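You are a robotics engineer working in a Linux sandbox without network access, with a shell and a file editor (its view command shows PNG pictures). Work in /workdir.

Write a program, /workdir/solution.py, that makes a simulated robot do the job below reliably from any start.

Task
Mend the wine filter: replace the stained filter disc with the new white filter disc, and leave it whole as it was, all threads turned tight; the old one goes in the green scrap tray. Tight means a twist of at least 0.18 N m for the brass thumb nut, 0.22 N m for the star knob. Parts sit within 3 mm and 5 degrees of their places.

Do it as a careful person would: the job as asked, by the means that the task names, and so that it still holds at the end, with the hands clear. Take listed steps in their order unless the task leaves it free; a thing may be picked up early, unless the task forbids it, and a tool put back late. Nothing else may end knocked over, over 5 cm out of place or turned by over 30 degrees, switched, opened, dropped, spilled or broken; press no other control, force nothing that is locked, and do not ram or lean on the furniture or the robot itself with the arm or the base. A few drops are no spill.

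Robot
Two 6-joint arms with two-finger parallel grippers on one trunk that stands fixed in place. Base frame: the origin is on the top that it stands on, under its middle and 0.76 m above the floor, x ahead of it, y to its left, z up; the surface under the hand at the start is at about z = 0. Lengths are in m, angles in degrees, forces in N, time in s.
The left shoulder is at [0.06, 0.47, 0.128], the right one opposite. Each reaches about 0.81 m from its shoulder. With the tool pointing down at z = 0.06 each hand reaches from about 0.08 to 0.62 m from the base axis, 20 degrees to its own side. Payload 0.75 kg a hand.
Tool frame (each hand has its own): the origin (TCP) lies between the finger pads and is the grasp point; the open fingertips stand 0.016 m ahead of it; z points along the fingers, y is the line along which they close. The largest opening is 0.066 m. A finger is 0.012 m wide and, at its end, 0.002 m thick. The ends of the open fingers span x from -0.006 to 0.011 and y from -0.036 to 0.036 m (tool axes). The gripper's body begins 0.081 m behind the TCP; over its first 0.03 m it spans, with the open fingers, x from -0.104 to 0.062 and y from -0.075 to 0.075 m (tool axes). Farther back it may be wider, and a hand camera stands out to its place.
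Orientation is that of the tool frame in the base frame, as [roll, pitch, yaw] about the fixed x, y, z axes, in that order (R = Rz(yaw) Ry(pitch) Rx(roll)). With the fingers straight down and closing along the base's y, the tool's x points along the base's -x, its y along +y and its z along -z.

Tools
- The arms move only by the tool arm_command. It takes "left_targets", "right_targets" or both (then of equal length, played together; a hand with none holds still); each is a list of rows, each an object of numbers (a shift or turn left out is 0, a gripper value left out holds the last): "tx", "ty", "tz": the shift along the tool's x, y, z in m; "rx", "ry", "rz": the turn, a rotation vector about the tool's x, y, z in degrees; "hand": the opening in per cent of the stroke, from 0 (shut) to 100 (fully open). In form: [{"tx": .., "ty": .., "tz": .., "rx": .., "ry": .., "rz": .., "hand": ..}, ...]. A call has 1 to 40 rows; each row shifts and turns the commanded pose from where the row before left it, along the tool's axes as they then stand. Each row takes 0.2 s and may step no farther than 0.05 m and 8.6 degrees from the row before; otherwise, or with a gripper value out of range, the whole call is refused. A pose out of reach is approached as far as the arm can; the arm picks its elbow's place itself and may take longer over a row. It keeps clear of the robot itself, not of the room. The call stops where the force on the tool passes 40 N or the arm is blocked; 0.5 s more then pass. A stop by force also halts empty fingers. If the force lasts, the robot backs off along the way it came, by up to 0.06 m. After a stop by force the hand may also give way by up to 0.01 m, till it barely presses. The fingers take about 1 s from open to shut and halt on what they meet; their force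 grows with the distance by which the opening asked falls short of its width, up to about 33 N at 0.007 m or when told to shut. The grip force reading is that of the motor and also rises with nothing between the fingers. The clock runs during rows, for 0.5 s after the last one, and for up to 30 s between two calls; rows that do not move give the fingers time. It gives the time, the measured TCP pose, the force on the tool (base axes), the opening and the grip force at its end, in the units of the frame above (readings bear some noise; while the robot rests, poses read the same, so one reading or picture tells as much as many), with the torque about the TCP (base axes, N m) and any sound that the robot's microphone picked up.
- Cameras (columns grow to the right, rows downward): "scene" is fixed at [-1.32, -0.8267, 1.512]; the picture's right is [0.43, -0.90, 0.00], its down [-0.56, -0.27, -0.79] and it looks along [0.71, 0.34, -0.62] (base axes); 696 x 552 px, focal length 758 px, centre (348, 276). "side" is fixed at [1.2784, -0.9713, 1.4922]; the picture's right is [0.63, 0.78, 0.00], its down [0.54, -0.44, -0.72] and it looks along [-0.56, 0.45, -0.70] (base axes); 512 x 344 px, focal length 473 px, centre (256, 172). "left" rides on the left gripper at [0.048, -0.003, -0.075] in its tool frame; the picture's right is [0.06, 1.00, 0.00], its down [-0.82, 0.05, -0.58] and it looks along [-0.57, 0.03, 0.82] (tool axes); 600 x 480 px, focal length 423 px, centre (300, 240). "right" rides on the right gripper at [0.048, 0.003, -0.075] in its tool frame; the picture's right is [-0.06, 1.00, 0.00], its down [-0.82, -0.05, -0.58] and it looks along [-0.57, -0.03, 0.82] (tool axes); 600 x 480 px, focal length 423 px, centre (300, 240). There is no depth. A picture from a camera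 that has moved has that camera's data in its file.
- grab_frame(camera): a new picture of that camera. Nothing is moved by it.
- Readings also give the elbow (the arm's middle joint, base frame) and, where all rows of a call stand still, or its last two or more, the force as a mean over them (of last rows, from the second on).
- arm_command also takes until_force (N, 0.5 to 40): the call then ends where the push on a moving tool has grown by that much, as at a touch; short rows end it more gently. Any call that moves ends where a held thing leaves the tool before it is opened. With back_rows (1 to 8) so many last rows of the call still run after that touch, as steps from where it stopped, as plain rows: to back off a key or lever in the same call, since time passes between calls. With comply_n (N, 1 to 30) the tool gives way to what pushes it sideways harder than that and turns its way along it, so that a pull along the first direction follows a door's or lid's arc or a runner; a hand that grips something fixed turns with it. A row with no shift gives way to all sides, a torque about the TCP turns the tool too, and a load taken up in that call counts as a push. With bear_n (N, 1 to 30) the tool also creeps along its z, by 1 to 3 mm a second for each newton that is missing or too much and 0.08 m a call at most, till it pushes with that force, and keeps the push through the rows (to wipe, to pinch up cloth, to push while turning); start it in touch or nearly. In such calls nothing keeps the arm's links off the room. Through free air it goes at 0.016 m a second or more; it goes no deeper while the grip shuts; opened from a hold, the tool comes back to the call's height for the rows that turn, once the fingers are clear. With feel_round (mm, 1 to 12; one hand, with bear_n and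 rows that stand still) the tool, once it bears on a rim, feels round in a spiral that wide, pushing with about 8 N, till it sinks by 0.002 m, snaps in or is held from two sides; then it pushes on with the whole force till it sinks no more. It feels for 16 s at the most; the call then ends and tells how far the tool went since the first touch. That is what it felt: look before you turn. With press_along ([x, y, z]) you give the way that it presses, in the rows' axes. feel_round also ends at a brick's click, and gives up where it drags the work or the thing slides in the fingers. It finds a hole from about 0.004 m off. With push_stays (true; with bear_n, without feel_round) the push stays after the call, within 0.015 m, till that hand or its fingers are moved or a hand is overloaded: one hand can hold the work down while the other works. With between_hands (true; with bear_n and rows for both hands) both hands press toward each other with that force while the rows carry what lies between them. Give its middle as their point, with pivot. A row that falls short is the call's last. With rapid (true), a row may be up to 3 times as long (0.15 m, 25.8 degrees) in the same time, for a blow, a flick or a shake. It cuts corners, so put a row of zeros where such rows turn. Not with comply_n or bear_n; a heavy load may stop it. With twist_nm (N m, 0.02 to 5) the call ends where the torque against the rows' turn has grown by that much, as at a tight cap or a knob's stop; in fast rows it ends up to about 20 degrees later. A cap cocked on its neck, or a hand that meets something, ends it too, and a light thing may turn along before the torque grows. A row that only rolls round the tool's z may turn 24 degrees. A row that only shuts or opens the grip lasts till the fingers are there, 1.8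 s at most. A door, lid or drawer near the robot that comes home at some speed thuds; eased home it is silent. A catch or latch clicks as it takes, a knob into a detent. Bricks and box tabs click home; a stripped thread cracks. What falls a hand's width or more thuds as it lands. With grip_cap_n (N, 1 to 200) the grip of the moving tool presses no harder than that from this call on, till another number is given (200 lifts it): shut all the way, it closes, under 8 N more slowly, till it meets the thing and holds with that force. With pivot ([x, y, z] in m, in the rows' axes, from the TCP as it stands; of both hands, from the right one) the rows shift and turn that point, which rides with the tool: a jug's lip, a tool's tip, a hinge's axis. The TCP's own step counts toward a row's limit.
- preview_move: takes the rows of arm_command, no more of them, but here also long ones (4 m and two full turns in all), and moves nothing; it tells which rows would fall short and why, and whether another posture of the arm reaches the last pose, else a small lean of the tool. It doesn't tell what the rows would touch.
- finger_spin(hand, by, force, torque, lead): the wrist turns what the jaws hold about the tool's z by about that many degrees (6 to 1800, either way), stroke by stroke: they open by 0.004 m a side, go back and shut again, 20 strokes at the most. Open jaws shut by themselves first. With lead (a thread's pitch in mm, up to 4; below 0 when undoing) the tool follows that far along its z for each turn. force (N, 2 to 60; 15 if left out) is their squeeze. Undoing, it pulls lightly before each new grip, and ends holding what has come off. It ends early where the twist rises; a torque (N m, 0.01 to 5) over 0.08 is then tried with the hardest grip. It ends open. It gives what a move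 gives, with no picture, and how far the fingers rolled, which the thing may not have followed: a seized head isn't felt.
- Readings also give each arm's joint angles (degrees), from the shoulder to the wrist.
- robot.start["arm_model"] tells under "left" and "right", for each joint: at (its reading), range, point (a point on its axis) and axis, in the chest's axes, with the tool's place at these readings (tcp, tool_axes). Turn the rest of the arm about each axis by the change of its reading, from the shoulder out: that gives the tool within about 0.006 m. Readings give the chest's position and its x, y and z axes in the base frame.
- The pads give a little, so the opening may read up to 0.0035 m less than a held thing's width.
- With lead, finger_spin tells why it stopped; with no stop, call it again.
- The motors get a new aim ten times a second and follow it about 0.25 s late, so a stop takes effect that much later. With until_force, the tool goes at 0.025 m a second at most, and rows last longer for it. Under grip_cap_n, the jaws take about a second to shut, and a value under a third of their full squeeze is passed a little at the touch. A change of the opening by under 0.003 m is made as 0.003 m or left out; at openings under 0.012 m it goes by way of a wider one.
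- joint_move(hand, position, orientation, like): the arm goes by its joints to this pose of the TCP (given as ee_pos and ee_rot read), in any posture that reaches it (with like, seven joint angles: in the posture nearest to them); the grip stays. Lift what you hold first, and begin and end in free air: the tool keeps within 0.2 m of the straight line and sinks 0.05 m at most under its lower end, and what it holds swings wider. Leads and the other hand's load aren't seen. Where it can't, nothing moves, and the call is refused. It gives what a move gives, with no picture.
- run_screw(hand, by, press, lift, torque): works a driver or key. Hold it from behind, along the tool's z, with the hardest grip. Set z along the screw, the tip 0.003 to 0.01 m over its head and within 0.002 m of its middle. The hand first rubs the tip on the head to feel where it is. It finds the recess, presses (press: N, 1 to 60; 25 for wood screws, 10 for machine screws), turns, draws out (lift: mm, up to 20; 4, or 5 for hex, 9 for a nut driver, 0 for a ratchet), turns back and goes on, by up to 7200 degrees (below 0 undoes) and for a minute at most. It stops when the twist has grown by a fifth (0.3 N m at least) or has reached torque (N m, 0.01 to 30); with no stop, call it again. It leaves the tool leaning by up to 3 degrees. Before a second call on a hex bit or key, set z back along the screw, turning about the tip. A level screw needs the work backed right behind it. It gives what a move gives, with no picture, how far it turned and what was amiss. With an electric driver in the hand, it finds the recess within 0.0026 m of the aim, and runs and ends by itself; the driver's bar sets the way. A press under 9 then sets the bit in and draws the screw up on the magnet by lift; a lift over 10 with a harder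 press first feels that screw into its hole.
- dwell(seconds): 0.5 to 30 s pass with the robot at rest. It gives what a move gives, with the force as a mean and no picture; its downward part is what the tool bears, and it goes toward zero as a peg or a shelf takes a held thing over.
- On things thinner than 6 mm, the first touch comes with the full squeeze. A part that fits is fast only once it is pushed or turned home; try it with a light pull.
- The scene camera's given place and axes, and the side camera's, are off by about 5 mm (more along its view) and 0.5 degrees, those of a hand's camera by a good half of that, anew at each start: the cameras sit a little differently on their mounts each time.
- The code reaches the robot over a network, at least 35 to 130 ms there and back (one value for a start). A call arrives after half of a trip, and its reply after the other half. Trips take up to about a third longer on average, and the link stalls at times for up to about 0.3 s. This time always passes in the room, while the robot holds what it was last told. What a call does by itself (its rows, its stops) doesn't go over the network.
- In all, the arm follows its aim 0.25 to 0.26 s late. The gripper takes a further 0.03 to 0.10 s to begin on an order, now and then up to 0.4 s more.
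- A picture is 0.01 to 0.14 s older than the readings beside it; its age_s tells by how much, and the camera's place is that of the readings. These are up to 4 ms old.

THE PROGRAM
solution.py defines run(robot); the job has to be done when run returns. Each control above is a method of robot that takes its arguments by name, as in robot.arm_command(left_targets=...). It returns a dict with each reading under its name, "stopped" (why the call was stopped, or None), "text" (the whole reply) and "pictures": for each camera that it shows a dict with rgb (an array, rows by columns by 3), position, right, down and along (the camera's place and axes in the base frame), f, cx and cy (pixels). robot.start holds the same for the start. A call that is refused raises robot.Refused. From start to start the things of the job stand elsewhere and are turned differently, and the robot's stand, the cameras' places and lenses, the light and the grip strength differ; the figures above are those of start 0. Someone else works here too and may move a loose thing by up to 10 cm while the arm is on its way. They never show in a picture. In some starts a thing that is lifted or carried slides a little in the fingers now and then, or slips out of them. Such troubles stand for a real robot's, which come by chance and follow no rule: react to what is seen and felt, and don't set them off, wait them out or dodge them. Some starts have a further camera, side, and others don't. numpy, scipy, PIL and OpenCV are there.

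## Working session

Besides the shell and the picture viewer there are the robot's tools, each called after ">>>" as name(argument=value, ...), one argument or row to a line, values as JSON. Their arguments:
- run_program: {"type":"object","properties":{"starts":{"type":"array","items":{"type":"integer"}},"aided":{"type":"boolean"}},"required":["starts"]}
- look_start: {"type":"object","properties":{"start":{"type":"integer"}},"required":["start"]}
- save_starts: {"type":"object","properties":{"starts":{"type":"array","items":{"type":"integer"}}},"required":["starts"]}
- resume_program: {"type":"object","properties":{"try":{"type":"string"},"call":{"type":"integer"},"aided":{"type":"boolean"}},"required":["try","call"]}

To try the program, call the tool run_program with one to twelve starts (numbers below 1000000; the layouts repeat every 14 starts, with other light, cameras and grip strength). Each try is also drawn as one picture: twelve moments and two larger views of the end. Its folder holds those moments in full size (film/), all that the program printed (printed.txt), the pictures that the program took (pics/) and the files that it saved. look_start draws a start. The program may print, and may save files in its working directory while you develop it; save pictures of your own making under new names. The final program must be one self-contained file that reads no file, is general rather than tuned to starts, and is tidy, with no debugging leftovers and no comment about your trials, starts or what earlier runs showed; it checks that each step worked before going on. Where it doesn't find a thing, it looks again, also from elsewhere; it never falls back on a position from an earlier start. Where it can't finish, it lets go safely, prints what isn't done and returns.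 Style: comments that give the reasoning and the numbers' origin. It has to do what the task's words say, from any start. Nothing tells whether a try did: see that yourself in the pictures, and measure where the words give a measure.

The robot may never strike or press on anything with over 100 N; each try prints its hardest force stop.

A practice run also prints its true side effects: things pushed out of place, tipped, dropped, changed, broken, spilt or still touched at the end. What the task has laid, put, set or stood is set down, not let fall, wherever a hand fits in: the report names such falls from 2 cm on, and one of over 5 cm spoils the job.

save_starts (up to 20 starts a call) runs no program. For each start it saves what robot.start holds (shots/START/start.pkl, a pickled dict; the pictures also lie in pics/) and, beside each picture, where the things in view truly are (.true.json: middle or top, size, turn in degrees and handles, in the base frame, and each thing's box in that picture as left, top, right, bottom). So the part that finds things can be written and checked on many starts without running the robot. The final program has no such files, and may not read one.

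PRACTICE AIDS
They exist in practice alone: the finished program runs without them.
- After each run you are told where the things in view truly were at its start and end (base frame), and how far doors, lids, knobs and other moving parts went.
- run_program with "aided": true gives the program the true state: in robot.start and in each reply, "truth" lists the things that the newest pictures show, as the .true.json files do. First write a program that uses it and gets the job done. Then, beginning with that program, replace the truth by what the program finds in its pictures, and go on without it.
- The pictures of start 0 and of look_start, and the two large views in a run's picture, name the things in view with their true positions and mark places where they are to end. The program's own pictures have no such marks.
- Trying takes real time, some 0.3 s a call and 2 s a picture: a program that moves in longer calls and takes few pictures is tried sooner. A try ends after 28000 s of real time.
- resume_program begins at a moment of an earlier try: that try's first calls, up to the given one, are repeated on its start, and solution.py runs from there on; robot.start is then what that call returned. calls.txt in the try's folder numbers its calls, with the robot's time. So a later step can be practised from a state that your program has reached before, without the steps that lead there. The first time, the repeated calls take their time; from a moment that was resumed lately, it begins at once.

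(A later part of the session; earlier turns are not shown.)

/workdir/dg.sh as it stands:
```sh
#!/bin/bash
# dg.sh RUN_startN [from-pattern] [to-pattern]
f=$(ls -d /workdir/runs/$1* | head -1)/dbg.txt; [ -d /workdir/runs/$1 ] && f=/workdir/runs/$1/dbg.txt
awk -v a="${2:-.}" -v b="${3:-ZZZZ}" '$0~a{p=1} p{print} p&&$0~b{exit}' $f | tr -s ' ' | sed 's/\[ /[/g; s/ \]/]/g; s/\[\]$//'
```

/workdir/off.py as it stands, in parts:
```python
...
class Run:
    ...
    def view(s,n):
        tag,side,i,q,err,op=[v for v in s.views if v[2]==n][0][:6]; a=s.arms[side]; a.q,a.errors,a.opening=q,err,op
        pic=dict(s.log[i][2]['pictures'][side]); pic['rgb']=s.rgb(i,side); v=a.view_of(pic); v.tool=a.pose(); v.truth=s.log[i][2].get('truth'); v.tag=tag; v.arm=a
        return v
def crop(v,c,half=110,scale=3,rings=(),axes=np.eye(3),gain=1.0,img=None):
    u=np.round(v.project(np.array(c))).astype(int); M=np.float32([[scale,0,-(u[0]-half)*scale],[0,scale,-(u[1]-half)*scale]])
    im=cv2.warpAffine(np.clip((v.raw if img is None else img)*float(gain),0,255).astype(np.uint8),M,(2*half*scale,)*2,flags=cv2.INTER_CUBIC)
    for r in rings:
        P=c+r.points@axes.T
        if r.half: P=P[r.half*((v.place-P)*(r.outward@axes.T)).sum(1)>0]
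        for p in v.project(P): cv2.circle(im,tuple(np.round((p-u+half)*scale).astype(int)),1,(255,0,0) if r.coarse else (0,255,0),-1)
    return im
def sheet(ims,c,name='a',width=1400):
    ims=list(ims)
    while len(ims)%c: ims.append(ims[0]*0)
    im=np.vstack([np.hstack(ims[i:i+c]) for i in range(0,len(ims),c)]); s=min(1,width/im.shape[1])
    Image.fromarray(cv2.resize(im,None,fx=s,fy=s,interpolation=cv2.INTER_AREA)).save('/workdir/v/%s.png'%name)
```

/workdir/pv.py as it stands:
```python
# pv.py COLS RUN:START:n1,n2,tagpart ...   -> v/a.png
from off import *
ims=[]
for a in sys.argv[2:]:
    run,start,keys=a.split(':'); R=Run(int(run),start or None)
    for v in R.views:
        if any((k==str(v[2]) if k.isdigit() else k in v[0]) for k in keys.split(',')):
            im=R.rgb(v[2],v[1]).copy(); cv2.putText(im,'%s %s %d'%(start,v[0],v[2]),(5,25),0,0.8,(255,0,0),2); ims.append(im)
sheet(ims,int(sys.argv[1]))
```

>>> resume_program(
  try="026_start3",
  call=352,
  aided=true,
)

```text
start 3: the program ran to its end; ended at 637 s after 130 calls; force stops 0; side effects: none; picture: runs/032_start3/film.png
truly, at the start (base frame, m): white filter disc middle [0.245, -0.007, 0.048], turned -90.0 degrees; white filter disc middle [0.27, 0.208, 0.028], turned -90.0 degrees; filter dome middle [0.245, -0.007, 0.078], turned -90.0 degrees; brass thumb nut middle [0.245, -0.007, 0.097], turned -90.0 degrees; star knob middle [0.245, -0.007, 0.14], turned -90.0 degrees; stained filter disc middle [0.245, -0.007, 0.076], turned -90.0 degrees; green scrap tray top [0.27, -0.274, 0.004], turned -91.0 degrees; wine filter base middle [0.245, -0.007, 0.067], turned -90.0 degrees; scrap tray middle [0.27, -0.274, 0.014], turned -91.0 degrees; disc board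 middle [0.27, 0.208, 0.015], turned -90.0 degrees; wine filter leaflet middle [0.553, -0.396, 0.133], turned -90.0 degrees; glass middle [0.584, 0.134, 0.045], turned -176.0 degrees; water carafe middle [0.61, 0.278, 0.105], turned 180.0 degrees
truly, at the end (base frame, m): white filter disc middle [0.245, -0.007, 0.052], turned -89.0 degrees; white filter disc middle [0.204, 0.081, 0.041], turned 163.0 degrees; filter dome middle [0.12, 0.215, 0.048], turned -175.0 degrees; brass thumb nut middle [0.263, 0.022, 0.059], turned -106.0 degrees; star knob middle [0.47, 0.22, 0.014], turned -145.0 degrees; stained filter disc middle [0.273, -0.267, 0.018], turned -116.0 degrees; green scrap tray top [0.27, -0.274, 0.004], turned -92.0 degrees; water carafe middle [0.61, 0.278, 0.105], turned 180.0 degrees; orange middle [0.52, 0.463, 0.038], turned -177.0 degrees; fruit bowl middle [0.555, 0.453, 0.036], turned -180.0 degrees; glass middle [0.584, 0.134, 0.045], turned -176.0 degrees; apple middle [0.592, 0.454, 0.037], turned -179.0 degrees; disc board middle [0.27, 0.208, 0.015], turned -90.0 degrees; scrap tray middle [0.27, -0.274, 0.014], turned -92.0 degrees; wine filter leaflet middle [0.553, -0.396, 0.133], turned -90.0 degrees; wine filter base middle [0.245, -0.007, 0.067], turned -90.0 degrees
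thumb nut d 0.01 60 ([0.26, 0.024, 0.053], 169)
new disc d 0.02 80 ([0.233, 0.034, 0.079], 62)
dome d 0.09 120 ([0.12, 0.215, 0.048], 180)
star knob d 0.1 45 ([0.47, 0.22, 0.014], 180)
```

>>> resume_program(
  try="026_start3",
  call=352,
  aided=true,
)

```text
start 3: the program ran to its end; ended at 654 s after 159 calls; force stops 0; side effects: none; picture: runs/033_start3/film.png
truly, at the start (base frame, m): white filter disc middle [0.245, -0.007, 0.048], turned -90.0 degrees; white filter disc middle [0.27, 0.208, 0.028], turned -90.0 degrees; filter dome middle [0.245, -0.007, 0.078], turned -90.0 degrees; brass thumb nut middle [0.245, -0.007, 0.097], turned -90.0 degrees; star knob middle [0.245, -0.007, 0.14], turned -90.0 degrees; stained filter disc middle [0.245, -0.007, 0.076], turned -90.0 degrees; green scrap tray top [0.27, -0.274, 0.004], turned -91.0 degrees; wine filter base middle [0.245, -0.007, 0.067], turned -90.0 degrees; scrap tray middle [0.27, -0.274, 0.014], turned -91.0 degrees; disc board middle [0.27, 0.208, 0.015], turned -90.0 degrees; wine filter leaflet middle [0.553, -0.396, 0.133], turned -90.0 degrees; glass middle [0.584, 0.134, 0.045], turned -176.0 degrees; water carafe middle [0.61, 0.278, 0.105], turned 180.0 degrees
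truly, at the end (base frame, m): white filter disc middle [0.245, -0.007, 0.049], turned -87.0 degrees; white filter disc middle [0.354, 0.117, 0.014], turned 24.0 degrees; filter dome middle [0.219, 0.014, 0.092], turned -86.0 degrees; brass thumb nut middle [0.27, 0.016, 0.053], turned 65.0 degrees; star knob middle [0.339, 0.04, 0.014], turned -110.0 degrees; stained filter disc middle [0.273, -0.267, 0.018], turned -116.0 degrees; green scrap tray top [0.27, -0.274, 0.004], turned -92.0 degrees; disc board middle [0.268, 0.209, 0.015], turned -90.0 degrees; wine filter base middle [0.245, -0.007, 0.067], turned -90.0 degrees; glass middle [0.584, 0.134, 0.045], turned -176.0 degrees; water carafe middle [0.61, 0.278, 0.105], turned 180.0 degrees; scrap tray middle [0.27, -0.274, 0.014], turned -92.0 degrees; wine filter leaflet middle [0.553, -0.396, 0.133], turned -90.0 degrees; orange middle [0.52, 0.463, 0.038], turned -177.0 degrees; fruit bowl middle [0.555, 0.453, 0.036], turned -180.0 degrees; apple middle [0.592, 0.454, 0.037], turned -179.0 degrees
thumb nut d 0.03 45 ([0.27, 0.016, 0.053], 11)
dome d 0.06 130 ([0.203, 0.045, 0.116], 49)
new disc d 0.06 70 ([0.365, 0.125, 0.014], 180)
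star knob d 0.15 45 ([0.339, 0.04, 0.014], 180)
```

```bash
cd /workdir
python3 pv.py 5 29:3:shot 30:3:shot 32:3:shot 33:3:shot; python3 -c "
from PIL import Image; print(Image.open('/workdir/v/a.png').size)"
```

```text
(1400, 1344)
```

View /workdir/v/a.png

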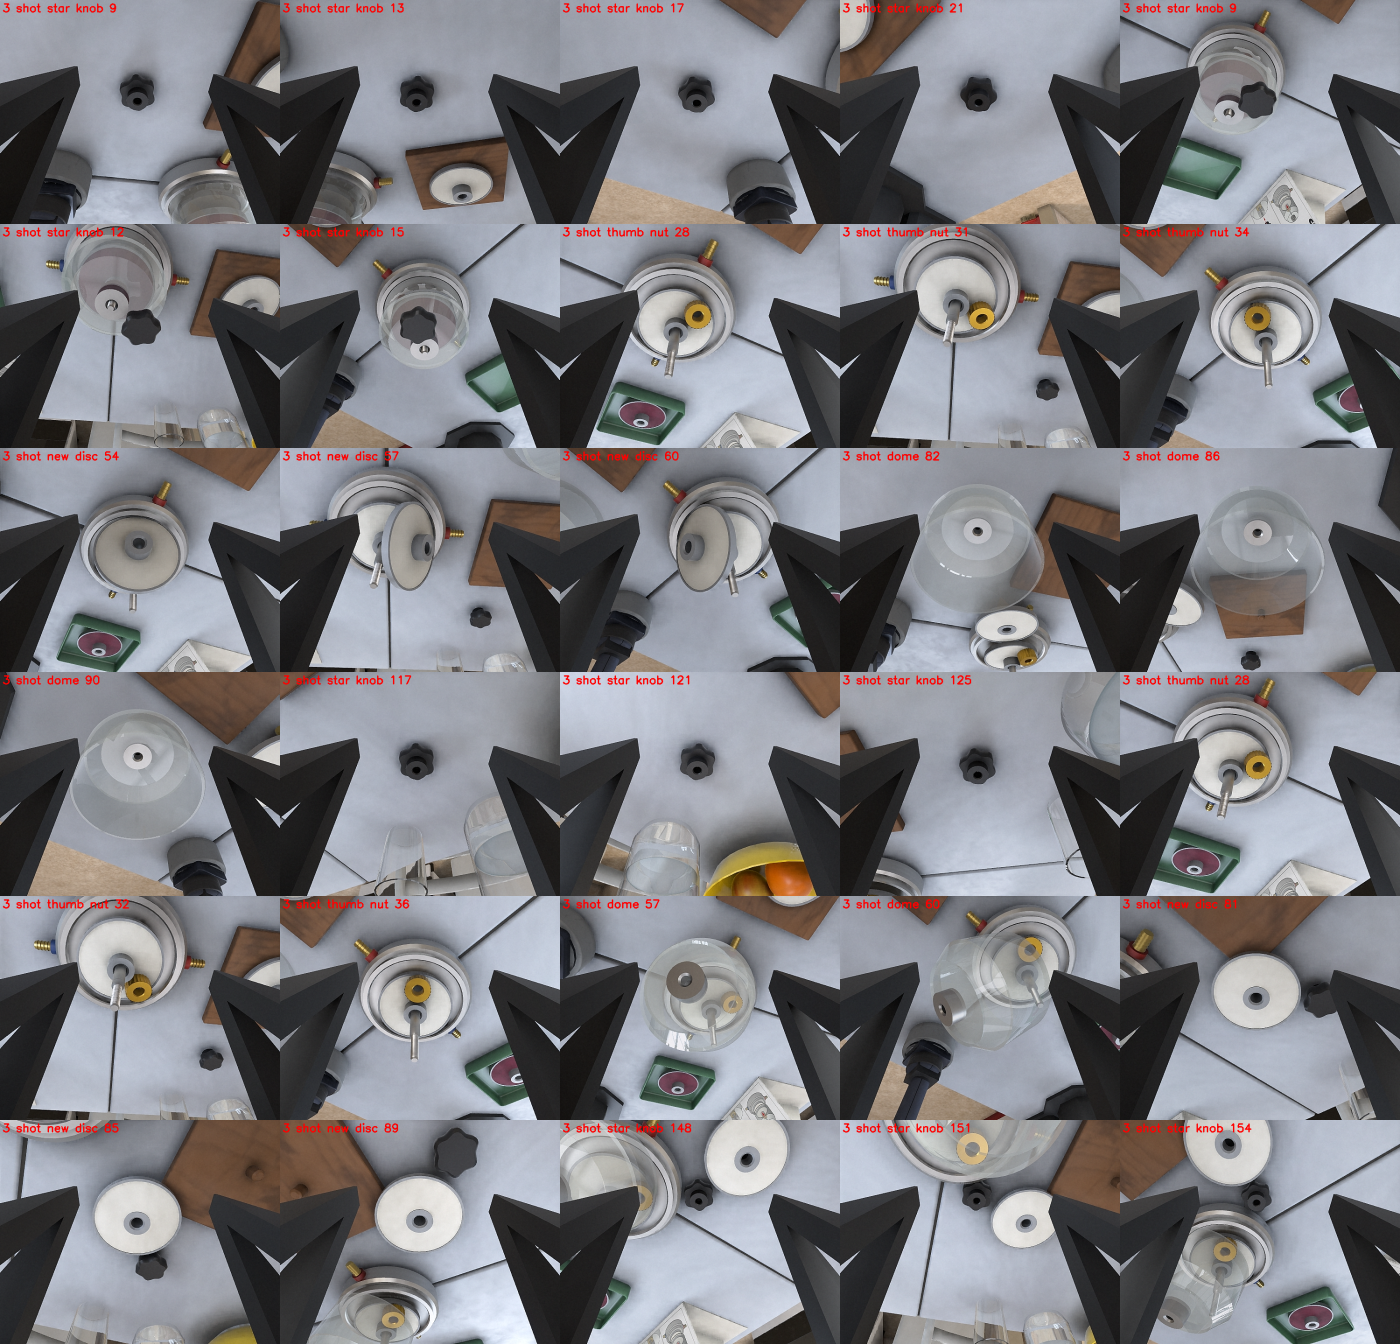

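```bash
cd /workdir; cat > t_z.py <<'E'
from off import *
ims=[]
for run,n,c,half in [(32,57,(.227,.030,.079),100),(32,60,(.227,.030,.079),100),(33,81,(.359,.121,.014),100),(33,85,(.359,.121,.014),100),(29,9,(.093,.166,.014),50),(32,117,(.464,.216,.014),50),(32,31,(.254,.02,.053),50),(33,60,(.197,.041,.116),170)]:
    v=Run(run,3).view(n); ims.append(cv2.resize(crop(v,c,half,3,gain=1.9 if half==50 and run!=32 or n==117 else 1.1),(400,400)))
sheet(ims,4,width=1600)
E
python3 t_z.py
```

```text
(no output)
```

View /workdir/v/a.png

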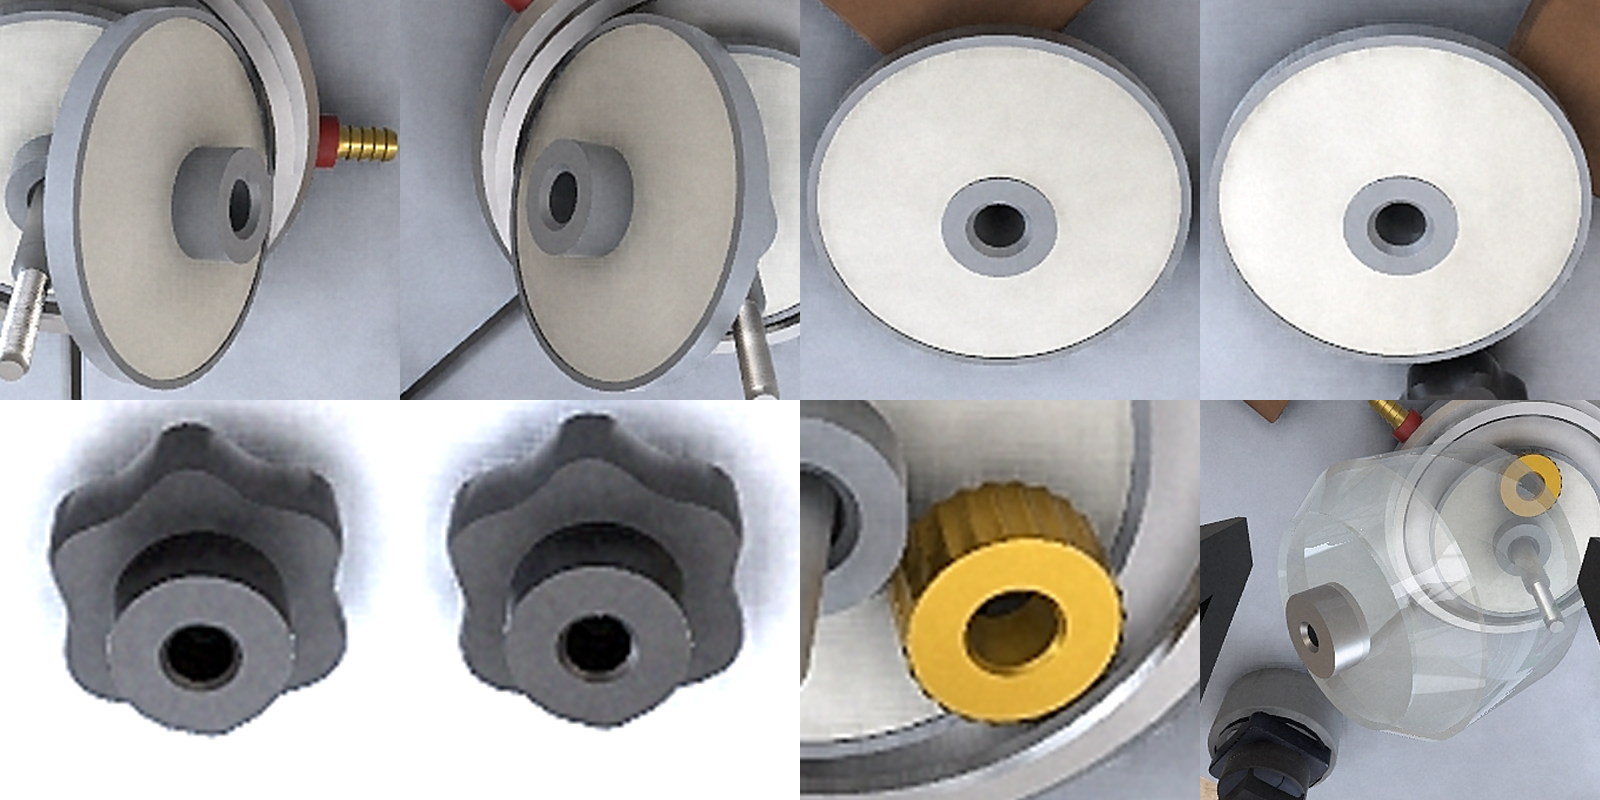

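```bash
cd /workdir; for s in 0 1 2 3 5 6 7 8 9 10 12; do echo "== $s"; ./dg.sh 026_start$s | grep -E '# lookouts' | tail -n +2 | cut -c1-150 | grep -v 'lookouts $' ; ./dg.sh 026_start$s | grep -E 'find .*share 0\.[0-4]' | grep -v knob | cut -c1-120; done 2>&1 | head -60; ./dg.sh 032_start3 | grep -v nudge | head -24 | cut -c1-170
```

```text
== 0
303 441 # lookouts nut (325, 224, 8) t0 y66.0
390 548 find thumb nut [320.5 223.4 14.4] d [0. 0. 0.] share 0.00 [0. 0.]
395 553 find thumb nut [320.5 223.4 14.4] d [0. 0. 0.] share 0.00 [0. 0.]
587 825 find dome [135.1 52.8 186.9] d [-0.7 4.5 3.1] share 0.40 [-1.8 6.7]
== 1
304 413 # lookouts nut (414, 280, 8) t0 y80.0
== 2
329 450 # lookouts nut (412, 283, 8) t0 y81.0
== 3
302 414 # lookouts nut (415, 282, 8) t0 y80.0
398 529 # lookouts nut (379, 213, 8) t0 y81.0
394 522 find thumb nut [389.3 243. 15.4] d [-19.1 -34.8 -0.4] share 0.14 [-0. 0.]
== 5
314 452 # lookouts nut (414, 282, 8) t0 y82.0
== 6
310 424 # lookouts nut (324, 225, 8) t0 y66.0
== 7
311 419 # lookouts nut (412, 283, 8) t0 y81.0
== 8
306 448 # lookouts nut (413, 282, 8) t0 y81.0
== 9
298 420 # lookouts nut (325, 221, 8) t0 y66.0
== 10
293 416 # lookouts nut (440, 206, 8) t0 y75.0
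== 12
305 417 # lookouts nut (364, 282, 8) t0 y78.0
0 0 marks left 116 [0.2 -2.8 1.9]
1 476 marks right 116 [-2.8 -2.6 0.1]
2 477 PICK thumb nut
3 481 l move [406.2 279.7 75.7] miss [-0. -1.9 -0.9] [0.2 -0.2 -0.6]
4 481 # hover thumb nut white (244, -6, 48) t0 y-90.0; white (270, 208, 28) t0 y-90.0; dome (92, 174, 48) t0 y-105.0; nut (386, 226, 8) t0 y80.0; knob (426, 172, 14) t0 y
4 481 find thumb nut [406.2 279.7 15.7] d [0. 0. 0.] share 0.00 [0. 0.]
5 484 l move [406.2 277.8 320.] miss [-0.8 0.7 0.2] [-0. 0.3 0.2]
6 486 l move [276.4 345. 320.] miss [-4.2 2.9 1.6] [-0.4 -0.9 0.1]
7 486 # lookouts nut (379, 213, 8) t0 y81.0
7 486 find thumb nut [373.8 207.9 14.7] d [-6.5 -77.1 -1.] share 0.96 [-0. 0.]
8 489 l move [373.8 207.9 74.7] miss [1.9 -0.7 3.] [-0.6 -0.4 -0.1]
9 489 # hover thumb nut 
9 489 find thumb nut [372.9 208.9 14.5] d [-0.9 0.9 -0.2] share 0.80 [0. -0.]
10 490 l move [372.9 208.9 49.5] miss [0.3 -0.5 0.6] [0.1 -0.1 -0.2]
14 493 # seize thumb nut 
14 493 find thumb nut [372.7 209.1 15.1] d [-0.2 0.3 0.6] share 0.83 [0. -0.]
18 497 ready [-0.4 0.1 0.]
19 499 grip 0.0295 [372.1 209. 16.6]
23 505 l move [243.9 -1.9 168.5] miss [-0.5 0.7 -2.] [0.2 0. 0.]
26 511 l move [273.2 44.9 200.] miss [0.2 1.4 -4.9] [0.2 -0. 0.1]
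27 512 l move [226.3 84.3 190.] miss [1.1 0.5 0.3] [-0.3 0. -0.2]
28 512 # shot thumb nut white (245, -7, 49) t4 y-89.0; nut (260, 24, 53) t169 y-102.0
29 514 roll 78 q6 81.9 lead 0.45 [226.5 84.4 190.2] T -0.11 0.066
30 515 l move [184.1 15.9 190.] miss [-2.4 -2.8 2.9] [-0.2 -0.2 -0.1]
```

```bash
cd /workdir; ./dg.sh 026_start0 'SEATED new' 'FIT thumb' | grep -v nudge | cut -c1-140 | head -24; python3 pv.py 4 26:0:390,395,399,587
```

```text
381 536 SEATED new disc [-0.4 -0.5 -0.5]
381 536 PICK thumb nut
382 538 l move [138.5 44.5 200.] miss [0.1 0.5 -0.5] [0.1 -0. 0.]
383 540 roll 155 q6 151.9 lead 0.32 [140.1 45.1 202.9] T -0.12 0.0658
384 544 l move [320.1 223.6 74.9] miss [2.9 2.1 0.4] [-0.4 -0.2 0.1]
385 544 # hover thumb nut 
385 544 find thumb nut [320.5 223.4 14.4] d [0.5 -0.3 -0.5] share 0.78 [-0. 0.]
386 545 l move [320.5 223.4 49.4] miss [2.2 0.7 -0.2] [-0.1 0.1 -0.1]
390 548 # seize thumb nut nut (388, 148, 8) t0 y65.0
390 548 find thumb nut [320.5 223.4 14.4] d [0. 0. 0.] share 0.00 [0. 0.]
393 552 l move [320.6 223.8 74.4] miss [0.5 -1.1 1.5] [0.1 0.2 0.1]
394 553 l move [320.5 223.4 74.4] miss [1.4 -1.3 2.6] [-0.3 -0.3 0.1]
395 553 # hover thumb nut 
395 553 find thumb nut [320.5 223.4 14.4] d [0. 0. 0.] share 0.00 [0. 0.]
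396 556 l move [321.9 222.1 320.] miss [0.1 0.3 -1.3] [0.2 -0.3 0.5]
397 558 roll -156 q6 -2.3 lead -0.09 [322.7 221.5 319.] T 0.12 0.0658
398 560 l move [203.5 265.1 320.] miss [-3.1 1.7 3.9] [-0.4 -0.3 0.]
399 560 # lookouts 
399 560 find thumb nut [383.6 146.1 14.] d [111.3 -20.7 -0.9] share 0.66 [0. -0.]
400 563 roll 155 q6 151.9 lead 0.34 [199.3 268.8 324.1] T -0.12 0.0658
401 567 l move [383.6 146.1 74.] miss [1.1 1.6 3.8] [0.1 -0.1 -0.]
402 567 # hover thumb nut dome (329, 73, 48) t0 y-69.0
402 567 find thumb nut [383.3 148.3 13.7] d [-0.3 2.2 -0.3] share 0.86 [-0. 0.]
403 568 l move [383.3 148.3 48.7] miss [0.8 1.7 -2.1] [0.1 0.2 0.2]
```

View /workdir/v/a.png

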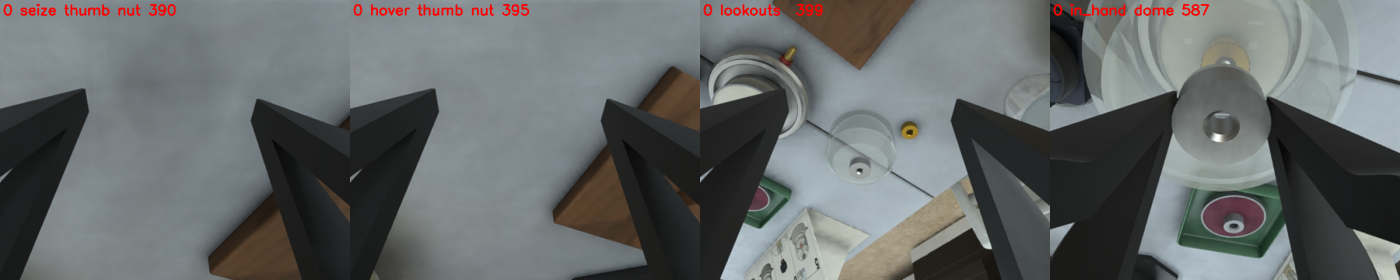

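```bash
cd /workdir && cat build.py && cat src/a_vision.py
```

```text
import sys,glob
final='final' in sys.argv
text=''.join(open(f).read() for f in sorted(glob.glob('/workdir/src/*.py')))
open('/workdir/dbgsol.py','w').write(text)
if final: text=''.join(l for l in text.splitlines(True) if not l.rstrip().endswith('#D'))
else: text="import sys; sys.path.insert(0,'/workdir')\n"+text
compile(text,'solution.py','exec'); open('/workdir/solution.py','w').write(text); print(len(text.splitlines()),'lines')
from collections import namedtuple

import cv2
import numpy as np
from scipy.optimize import least_squares
from scipy.spatial.transform import Rotation
from hook import Proxy, say, saw, mm  #D

UP = np.array([0.0, 0.0, 1.0])
LEVEL = np.array([1.0, 1.0, 0.0])
RAD = np.pi / 180


def turn(vector):
    """Rotation matrix of a rotation vector (radians)."""
    return cv2.Rodrigues(np.asarray(vector, float))[0]


def turn_of(matrix):
    """Rotation vector (radians) of a rotation matrix."""
    return Rotation.from_matrix(matrix).as_rotvec()


def between(a, b):
    """The least rotation that takes the direction a to the direction b."""
    across = np.cross(a, b)
    return turn(across / max(np.linalg.norm(across), 1e-9) * angle_between(a, b))


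def angle_between(a, b):
    return np.arctan2(np.linalg.norm(np.cross(a, b)), a @ b)


def unit(vector):
    return vector / np.linalg.norm(vector, axis=-1, keepdims=True)


def toward(angle):
    return np.array([np.cos(angle), np.sin(angle), 0.0])


def apart(a, b):
    """Level distance between places."""
    return np.linalg.norm((a - b)[..., :2], axis=-1)


def at_height(place, z):
    return np.r_[place[:2], z]


def sample(image, pixels):
    """Bilinear values of an image at an (n, m, 2) array of pixel places."""
    return cv2.remap(image, pixels.astype(np.float32), None, cv2.INTER_LINEAR, borderMode=cv2.BORDER_REPLICATE)


def table_colour(rgb):
    """The grey of the table top: the bluer half of what isn't dark."""
    pixels = rgb[::4, ::4].reshape(-1, 3).astype(float) + 1
    pixels = pixels[pixels.mean(axis=1) > 80]
    cool = pixels[:, 2] / pixels[:, 0]
    return np.median(pixels[cool > np.median(cool)], axis=0)


class View:
    """A picture with the place and axes (right, down, along) of its camera."""

    def __init__(self, picture, grey, axes, place, hidden=None):
        self.f, self.centre = picture["f"], np.array([picture["cx"] - 0.5, picture["cy"] - 0.5])
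        self.axes, self.place = axes, place
        self.raw = picture["rgb"]  #D
        rgb = cv2.GaussianBlur(picture["rgb"].astype(np.float32), (0, 0), 0.7) / grey.astype(np.float32)
        red, green, blue = cv2.split(np.log(cv2.GaussianBlur(rgb, (0, 0), 0.8) + 0.08))
        self.channel = {
            "colour": rgb,
            "bright": np.minimum(rgb.max(axis=2) + 1.5 * np.ptp(rgb, axis=2), 1.1),
            "cream": (rgb[..., 0] + rgb[..., 1]) / 2 - 0.75 * rgb[..., 2],
            "red": red - green,
            "yellow": green - blue,
            "green": green - np.maximum(red, blue),
        }
        self.free = np.ones(rgb.shape[:2], np.float32)
        if hidden is not None:
            self.free[hidden] = 0
        self.free[:3] = self.free[-3:] = self.free[:, :3] = self.free[:, -3:] = 0

    def project(self, points):
        local = (points - self.place) @ self.axes
        return self.centre + self.f * local[..., :2] / np.maximum(local[..., 2:], 1e-3)

    def on_level(self, pixels, z):
        """Where the rays of these pixels meet the level z."""
        rays = np.c_[(pixels - self.centre) / self.f, np.ones(len(pixels))] @ self.axes.T
        return self.place + rays * ((z - self.place[2]) / np.minimum(rays[:, 2:], -1e-3))

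    def from_above(self, middle, reach, cell):
        """Pixel places of a level square grid about middle: rows along x, columns along y."""
        steps = np.arange(-round(reach / cell), round(reach / cell) + 1) * cell
        grid = np.stack(np.meshgrid(steps, steps, [0.0], indexing="ij"), axis=-1)[:, :, 0]
        return self.project(middle + grid), steps

    def edges(self, pixels, normals, channel, sign, width):
        """The strongest edge within width pixels along each normal: its offset, its step, and whether it's in sight."""
        along = np.arange(-width - 1.5, width + 1.6, 0.5)
        places = pixels[:, None] + along[None, :, None] * normals[:, None]
        profile = sample(self.channel[channel], places)
        step = profile[:, 4:] - profile[:, :-4]
        if sign:
            step = sign * step
        else:
            step = np.sqrt((np.atleast_3d(step) ** 2).mean(axis=2))
        along = along[2:-2]
        free = sample(self.free, places)[:, 2:-2] > 0.99
        best = np.argmax((step * free * (1 - 0.4 * (along / width) ** 2))[:, 1:-1], axis=1) + 1
        rows = np.arange(len(best))
        before, peak, after = (step[rows, best + k] for k in (-1, 0, 1))
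        offset = along[best] + 0.25 * np.clip((before - after) / np.minimum(before - 2 * peak + after, -1e-6), -2, 2)
        return offset, peak * free[rows, best], free[:, len(along) // 2]


class Ring:
    """An edge round a part's axis. half: +1 only the side toward the camera, -1 only the far side."""

    def __init__(self, radius, height, channel, sign, half=0, step=0.04, coarse=True, lobes=0.0):
        self.radius, self.height, self.channel, self.sign = radius, height, channel, sign
        self.half, self.step, self.coarse = half, step, coarse
        angle = np.linspace(0, 2 * np.pi, int(np.clip(radius * 3000, 36, 96)), endpoint=False)
        radii = radius + lobes * np.cos(6 * angle)
        self.points = np.c_[radii * np.cos(angle), radii * np.sin(angle), np.full(len(angle), height)]
        self.outward = unit(np.cross(np.roll(self.points, -1, 0) - np.roll(self.points, 1, 0), UP))


def disc_rings(channel):
    return [Ring(0.0472, -0.0166, channel, -1, -1), Ring(0.0475, -0.0157, channel, -1, 1),
            Ring(0.0151, 0, channel, 1, -1), Ring(0.015, -0.0133, channel, 1, 1),
            Ring(0.05, -0.0157, "colour", 0, -1, coarse=False), Ring(0.015, 0, "colour", 0, 1, coarse=False)]


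class Part:
    def __init__(self, name, radius, height, width, depth, seat, rings, phases=(0,), pitch=0.0, thread=0.0, tight=0.0):
        self.name, self.radius, self.height, self.seat = name, radius, height, seat
        self.width, self.depth = width, depth
        self.rings, self.phases, self.pitch, self.thread, self.tight = rings, phases, pitch, thread, tight


NEW = Part("new disc", 0.05, 0.028, 0.0286, 0.0123, 0.090, disc_rings("cream"))
OLD = Part("stained disc", 0.05, 0.028, 0.0286, 0.0123, 0.090, disc_rings("red"))
NUT = Part("thumb nut", 0.016, 0.015, 0.0286, 0.0132, 0.105,
           [Ring(0.0154, 0, "yellow", -1, -1, step=0.1), Ring(0.0153, 0, "colour", 0, 1),
            Ring(0.0154, -0.0148, "yellow", -1, 1, step=0.1, coarse=False)],
           pitch=0.00175, thread=0.0105, tight=0.18)
DOME = Part("dome", 0.063, 0.096, 0.0351, 0.0117, 0.126,
            [Ring(0.018, 0, "colour", 0, step=0.02), Ring(0.0067, 0, "colour", 0, step=0.02),
             Ring(0.018, -0.0125, "colour", 0, 1, step=0.02, coarse=False)])
KNOB = Part("star knob", 0.022, 0.027, 0.039, 0.023, 0.153,
            [Ring(0.0202, -0.0038, "bright", 1, -1, step=0.08, lobes=0.0018),
             Ring(0.0199, -0.0135, "bright", 1, 1, step=0.05, lobes=0.0019)],
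            phases=(0, 15, 30, 45), pitch=0.00125, thread=0.0075, tight=0.22)

Fit = namedtuple("Fit", "top axis share")


def search(view, rings, middle, reach, blur=1.5):
    """The likeliest places of an upright part's top on the level of middle."""
    cell, total = 0.001 if reach < 0.04 else 0.002, 0
    for ring in (ring for ring in rings if ring.coarse):
        pad = int(ring.radius / cell) + 3
        pixels, steps = view.from_above(middle + UP * ring.height, (round(reach / cell) + pad) * cell, cell)
        plane = np.atleast_3d(cv2.GaussianBlur(sample(view.channel[ring.channel], pixels), (0, 0), blur))
        free = cv2.erode(sample(view.free, pixels), np.ones((5, 5)))
        slope = np.array(np.gradient(plane, axis=(0, 1))) * blur * 2.5
        size = np.sqrt((slope ** 2).sum(axis=0).mean(axis=2))
        slope *= (free / np.maximum(size, 2 * ring.step))[..., None]
        out = toward_all(np.linspace(0, 2 * np.pi, 240, endpoint=False))
        if ring.half:
            out = out[ring.half * out @ (view.place - middle)[:2] > 0]
        if ring.sign:
            fields, weights = slope, ring.sign * out
        else:
            fields = [slope[0] ** 2 - slope[1] ** 2, 2 * slope[0] * slope[1]]
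            weights = np.c_[out[:, 0] ** 2 - out[:, 1] ** 2, 2 * out[:, 0] * out[:, 1]]
        for field, weight in zip(fields, weights.T):
            kernel = np.zeros((2 * pad + 1, 2 * pad + 1), np.float32)
            np.add.at(kernel, tuple(np.round(pad + out * ring.radius / cell).astype(int).T), weight / len(out))
            total = total + cv2.matchTemplate(field.mean(axis=2).astype(np.float32), kernel, cv2.TM_CCORR)
    peaks = np.argwhere((total == cv2.dilate(total, np.ones((11, 11)))) & (total > max(0.5 * total.max(), 0.1)))
    peaks = sorted(peaks, key=lambda peak: -total[tuple(peak)])[:4]
    return [middle + np.r_[steps[peak + pad], 0] for peak in peaks]


def toward_all(angles):
    return np.c_[np.cos(angles), np.sin(angles)]


def refine(view, rings, top, axes, give, lean, widths=(8, 5, 3, 2, 2)):
    """Fit the rings to the edges near them. The part may lie give (m) off in height and lean (rad) off its axis."""
    first_top, first_axes = top, axes
    prior = 1 / np.array([0.02, 0.02, give, lean, lean, 0.3]) ** 2
    for width in widths:
        found, facing, visible = [], 0, 0
        for ring in (ring for ring in rings if ring.coarse or width <= 3):
            points, outward = top + ring.points @ axes.T, ring.outward @ axes.T
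            pixels = view.project(points)
            tangent = view.project(points + 1e-4 * np.cross(axes[:, 2], outward)) - pixels
            normals = unit(np.c_[tangent[:, 1], -tangent[:, 0]])
            normals *= np.sign(((view.project(points + 1e-4 * outward) - pixels) * normals).sum(1))[:, None]
            offset, step, free = view.edges(pixels, normals, ring.channel, ring.sign, width)
            faces = ring.half * ((view.place - points) * outward).sum(1) >= 0
            use = faces & free & (step > ring.step)
            facing, visible = facing + faces.sum(), visible + (faces & free).sum()
            found.append((ring.points[use], (pixels + offset[:, None] * normals)[use], normals[use]))
        points, pixels, normals = (np.concatenate(column) for column in zip(*found))
        if len(points) < 12:
            return Fit(top, axes[:, 2], 0.0)

        def misses(x):
            return ((view.project(top + x[:3] + points @ (turn(x[3:]) @ axes).T) - pixels) * normals).sum(1)

        for _ in range(4):
            miss = misses(np.zeros(6))
            slope = np.array([(misses(1e-5 * e) - miss) / 1e-5 for e in np.eye(6)]).T
            weight = 0.25 / (1 + (miss / max(0.5, width / 4)) ** 2)
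            drift = np.r_[0, 0, top[2] - first_top[2], np.cross(first_axes[:, 2], axes[:, 2])[:2], 0]
            x = -np.linalg.solve(slope.T @ (slope * weight[:, None]) + np.diag(prior),
                                 slope.T @ (weight * miss) + prior * drift)
            top, axes = top + x[:3], turn(x[3:]) @ axes
    return Fit(top, axes[:, 2], (np.abs(misses(np.zeros(6))) < 1.0).sum() / max(visible, facing / 2))


def find(view, part, guess, reach, give=0.003, lean=0.002):
    """The part's fit within reach of guess, or None."""
    best = Fit(guess, UP, 0.0)
    for rise in (0, -1.7 * give, 1.7 * give):
        for top in search(view, part.rings, guess + UP * rise, reach):
            for phase in part.phases:
                fit = refine(view, part.rings, top, turn(UP * phase * RAD), give, lean,
                             (14, 10, 6, 3, 2, 2) if lean > 0.01 else (8, 5, 3, 2, 2))
                best = max(best, fit, key=lambda fit: fit.share)
        if best.share > 0.7:
            break
    say("  find", part.name, mm(best.top), "d", mm(best.top - guess), "share %.2f" % best.share, (best.axis[:2] / RAD).round(1))  #D
    return best if best.share > 0.5 else None


def find_tray(view, z):
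    """The middle of the green tray on a table at height z, or None unless it is seen whole."""
    green = cv2.morphologyEx(((view.channel["green"] > 0.12) * view.free).astype(np.uint8), cv2.MORPH_CLOSE, np.ones((5, 5)))
    for outline in sorted(cv2.findContours(green, cv2.RETR_EXTERNAL, cv2.CHAIN_APPROX_NONE)[0], key=len)[::-1][:3]:
        middle, sides, _ = cv2.minAreaRect(view.on_level(outline[:, 0], z + 0.014)[:, :2].astype(np.float32))
        say("  tray", mm(np.array(middle)), mm(np.array(sides)))  #D
        if 0.14 < min(sides) and max(sides) < 0.21:
            return np.r_[middle, z + 0.004]
    return None
```

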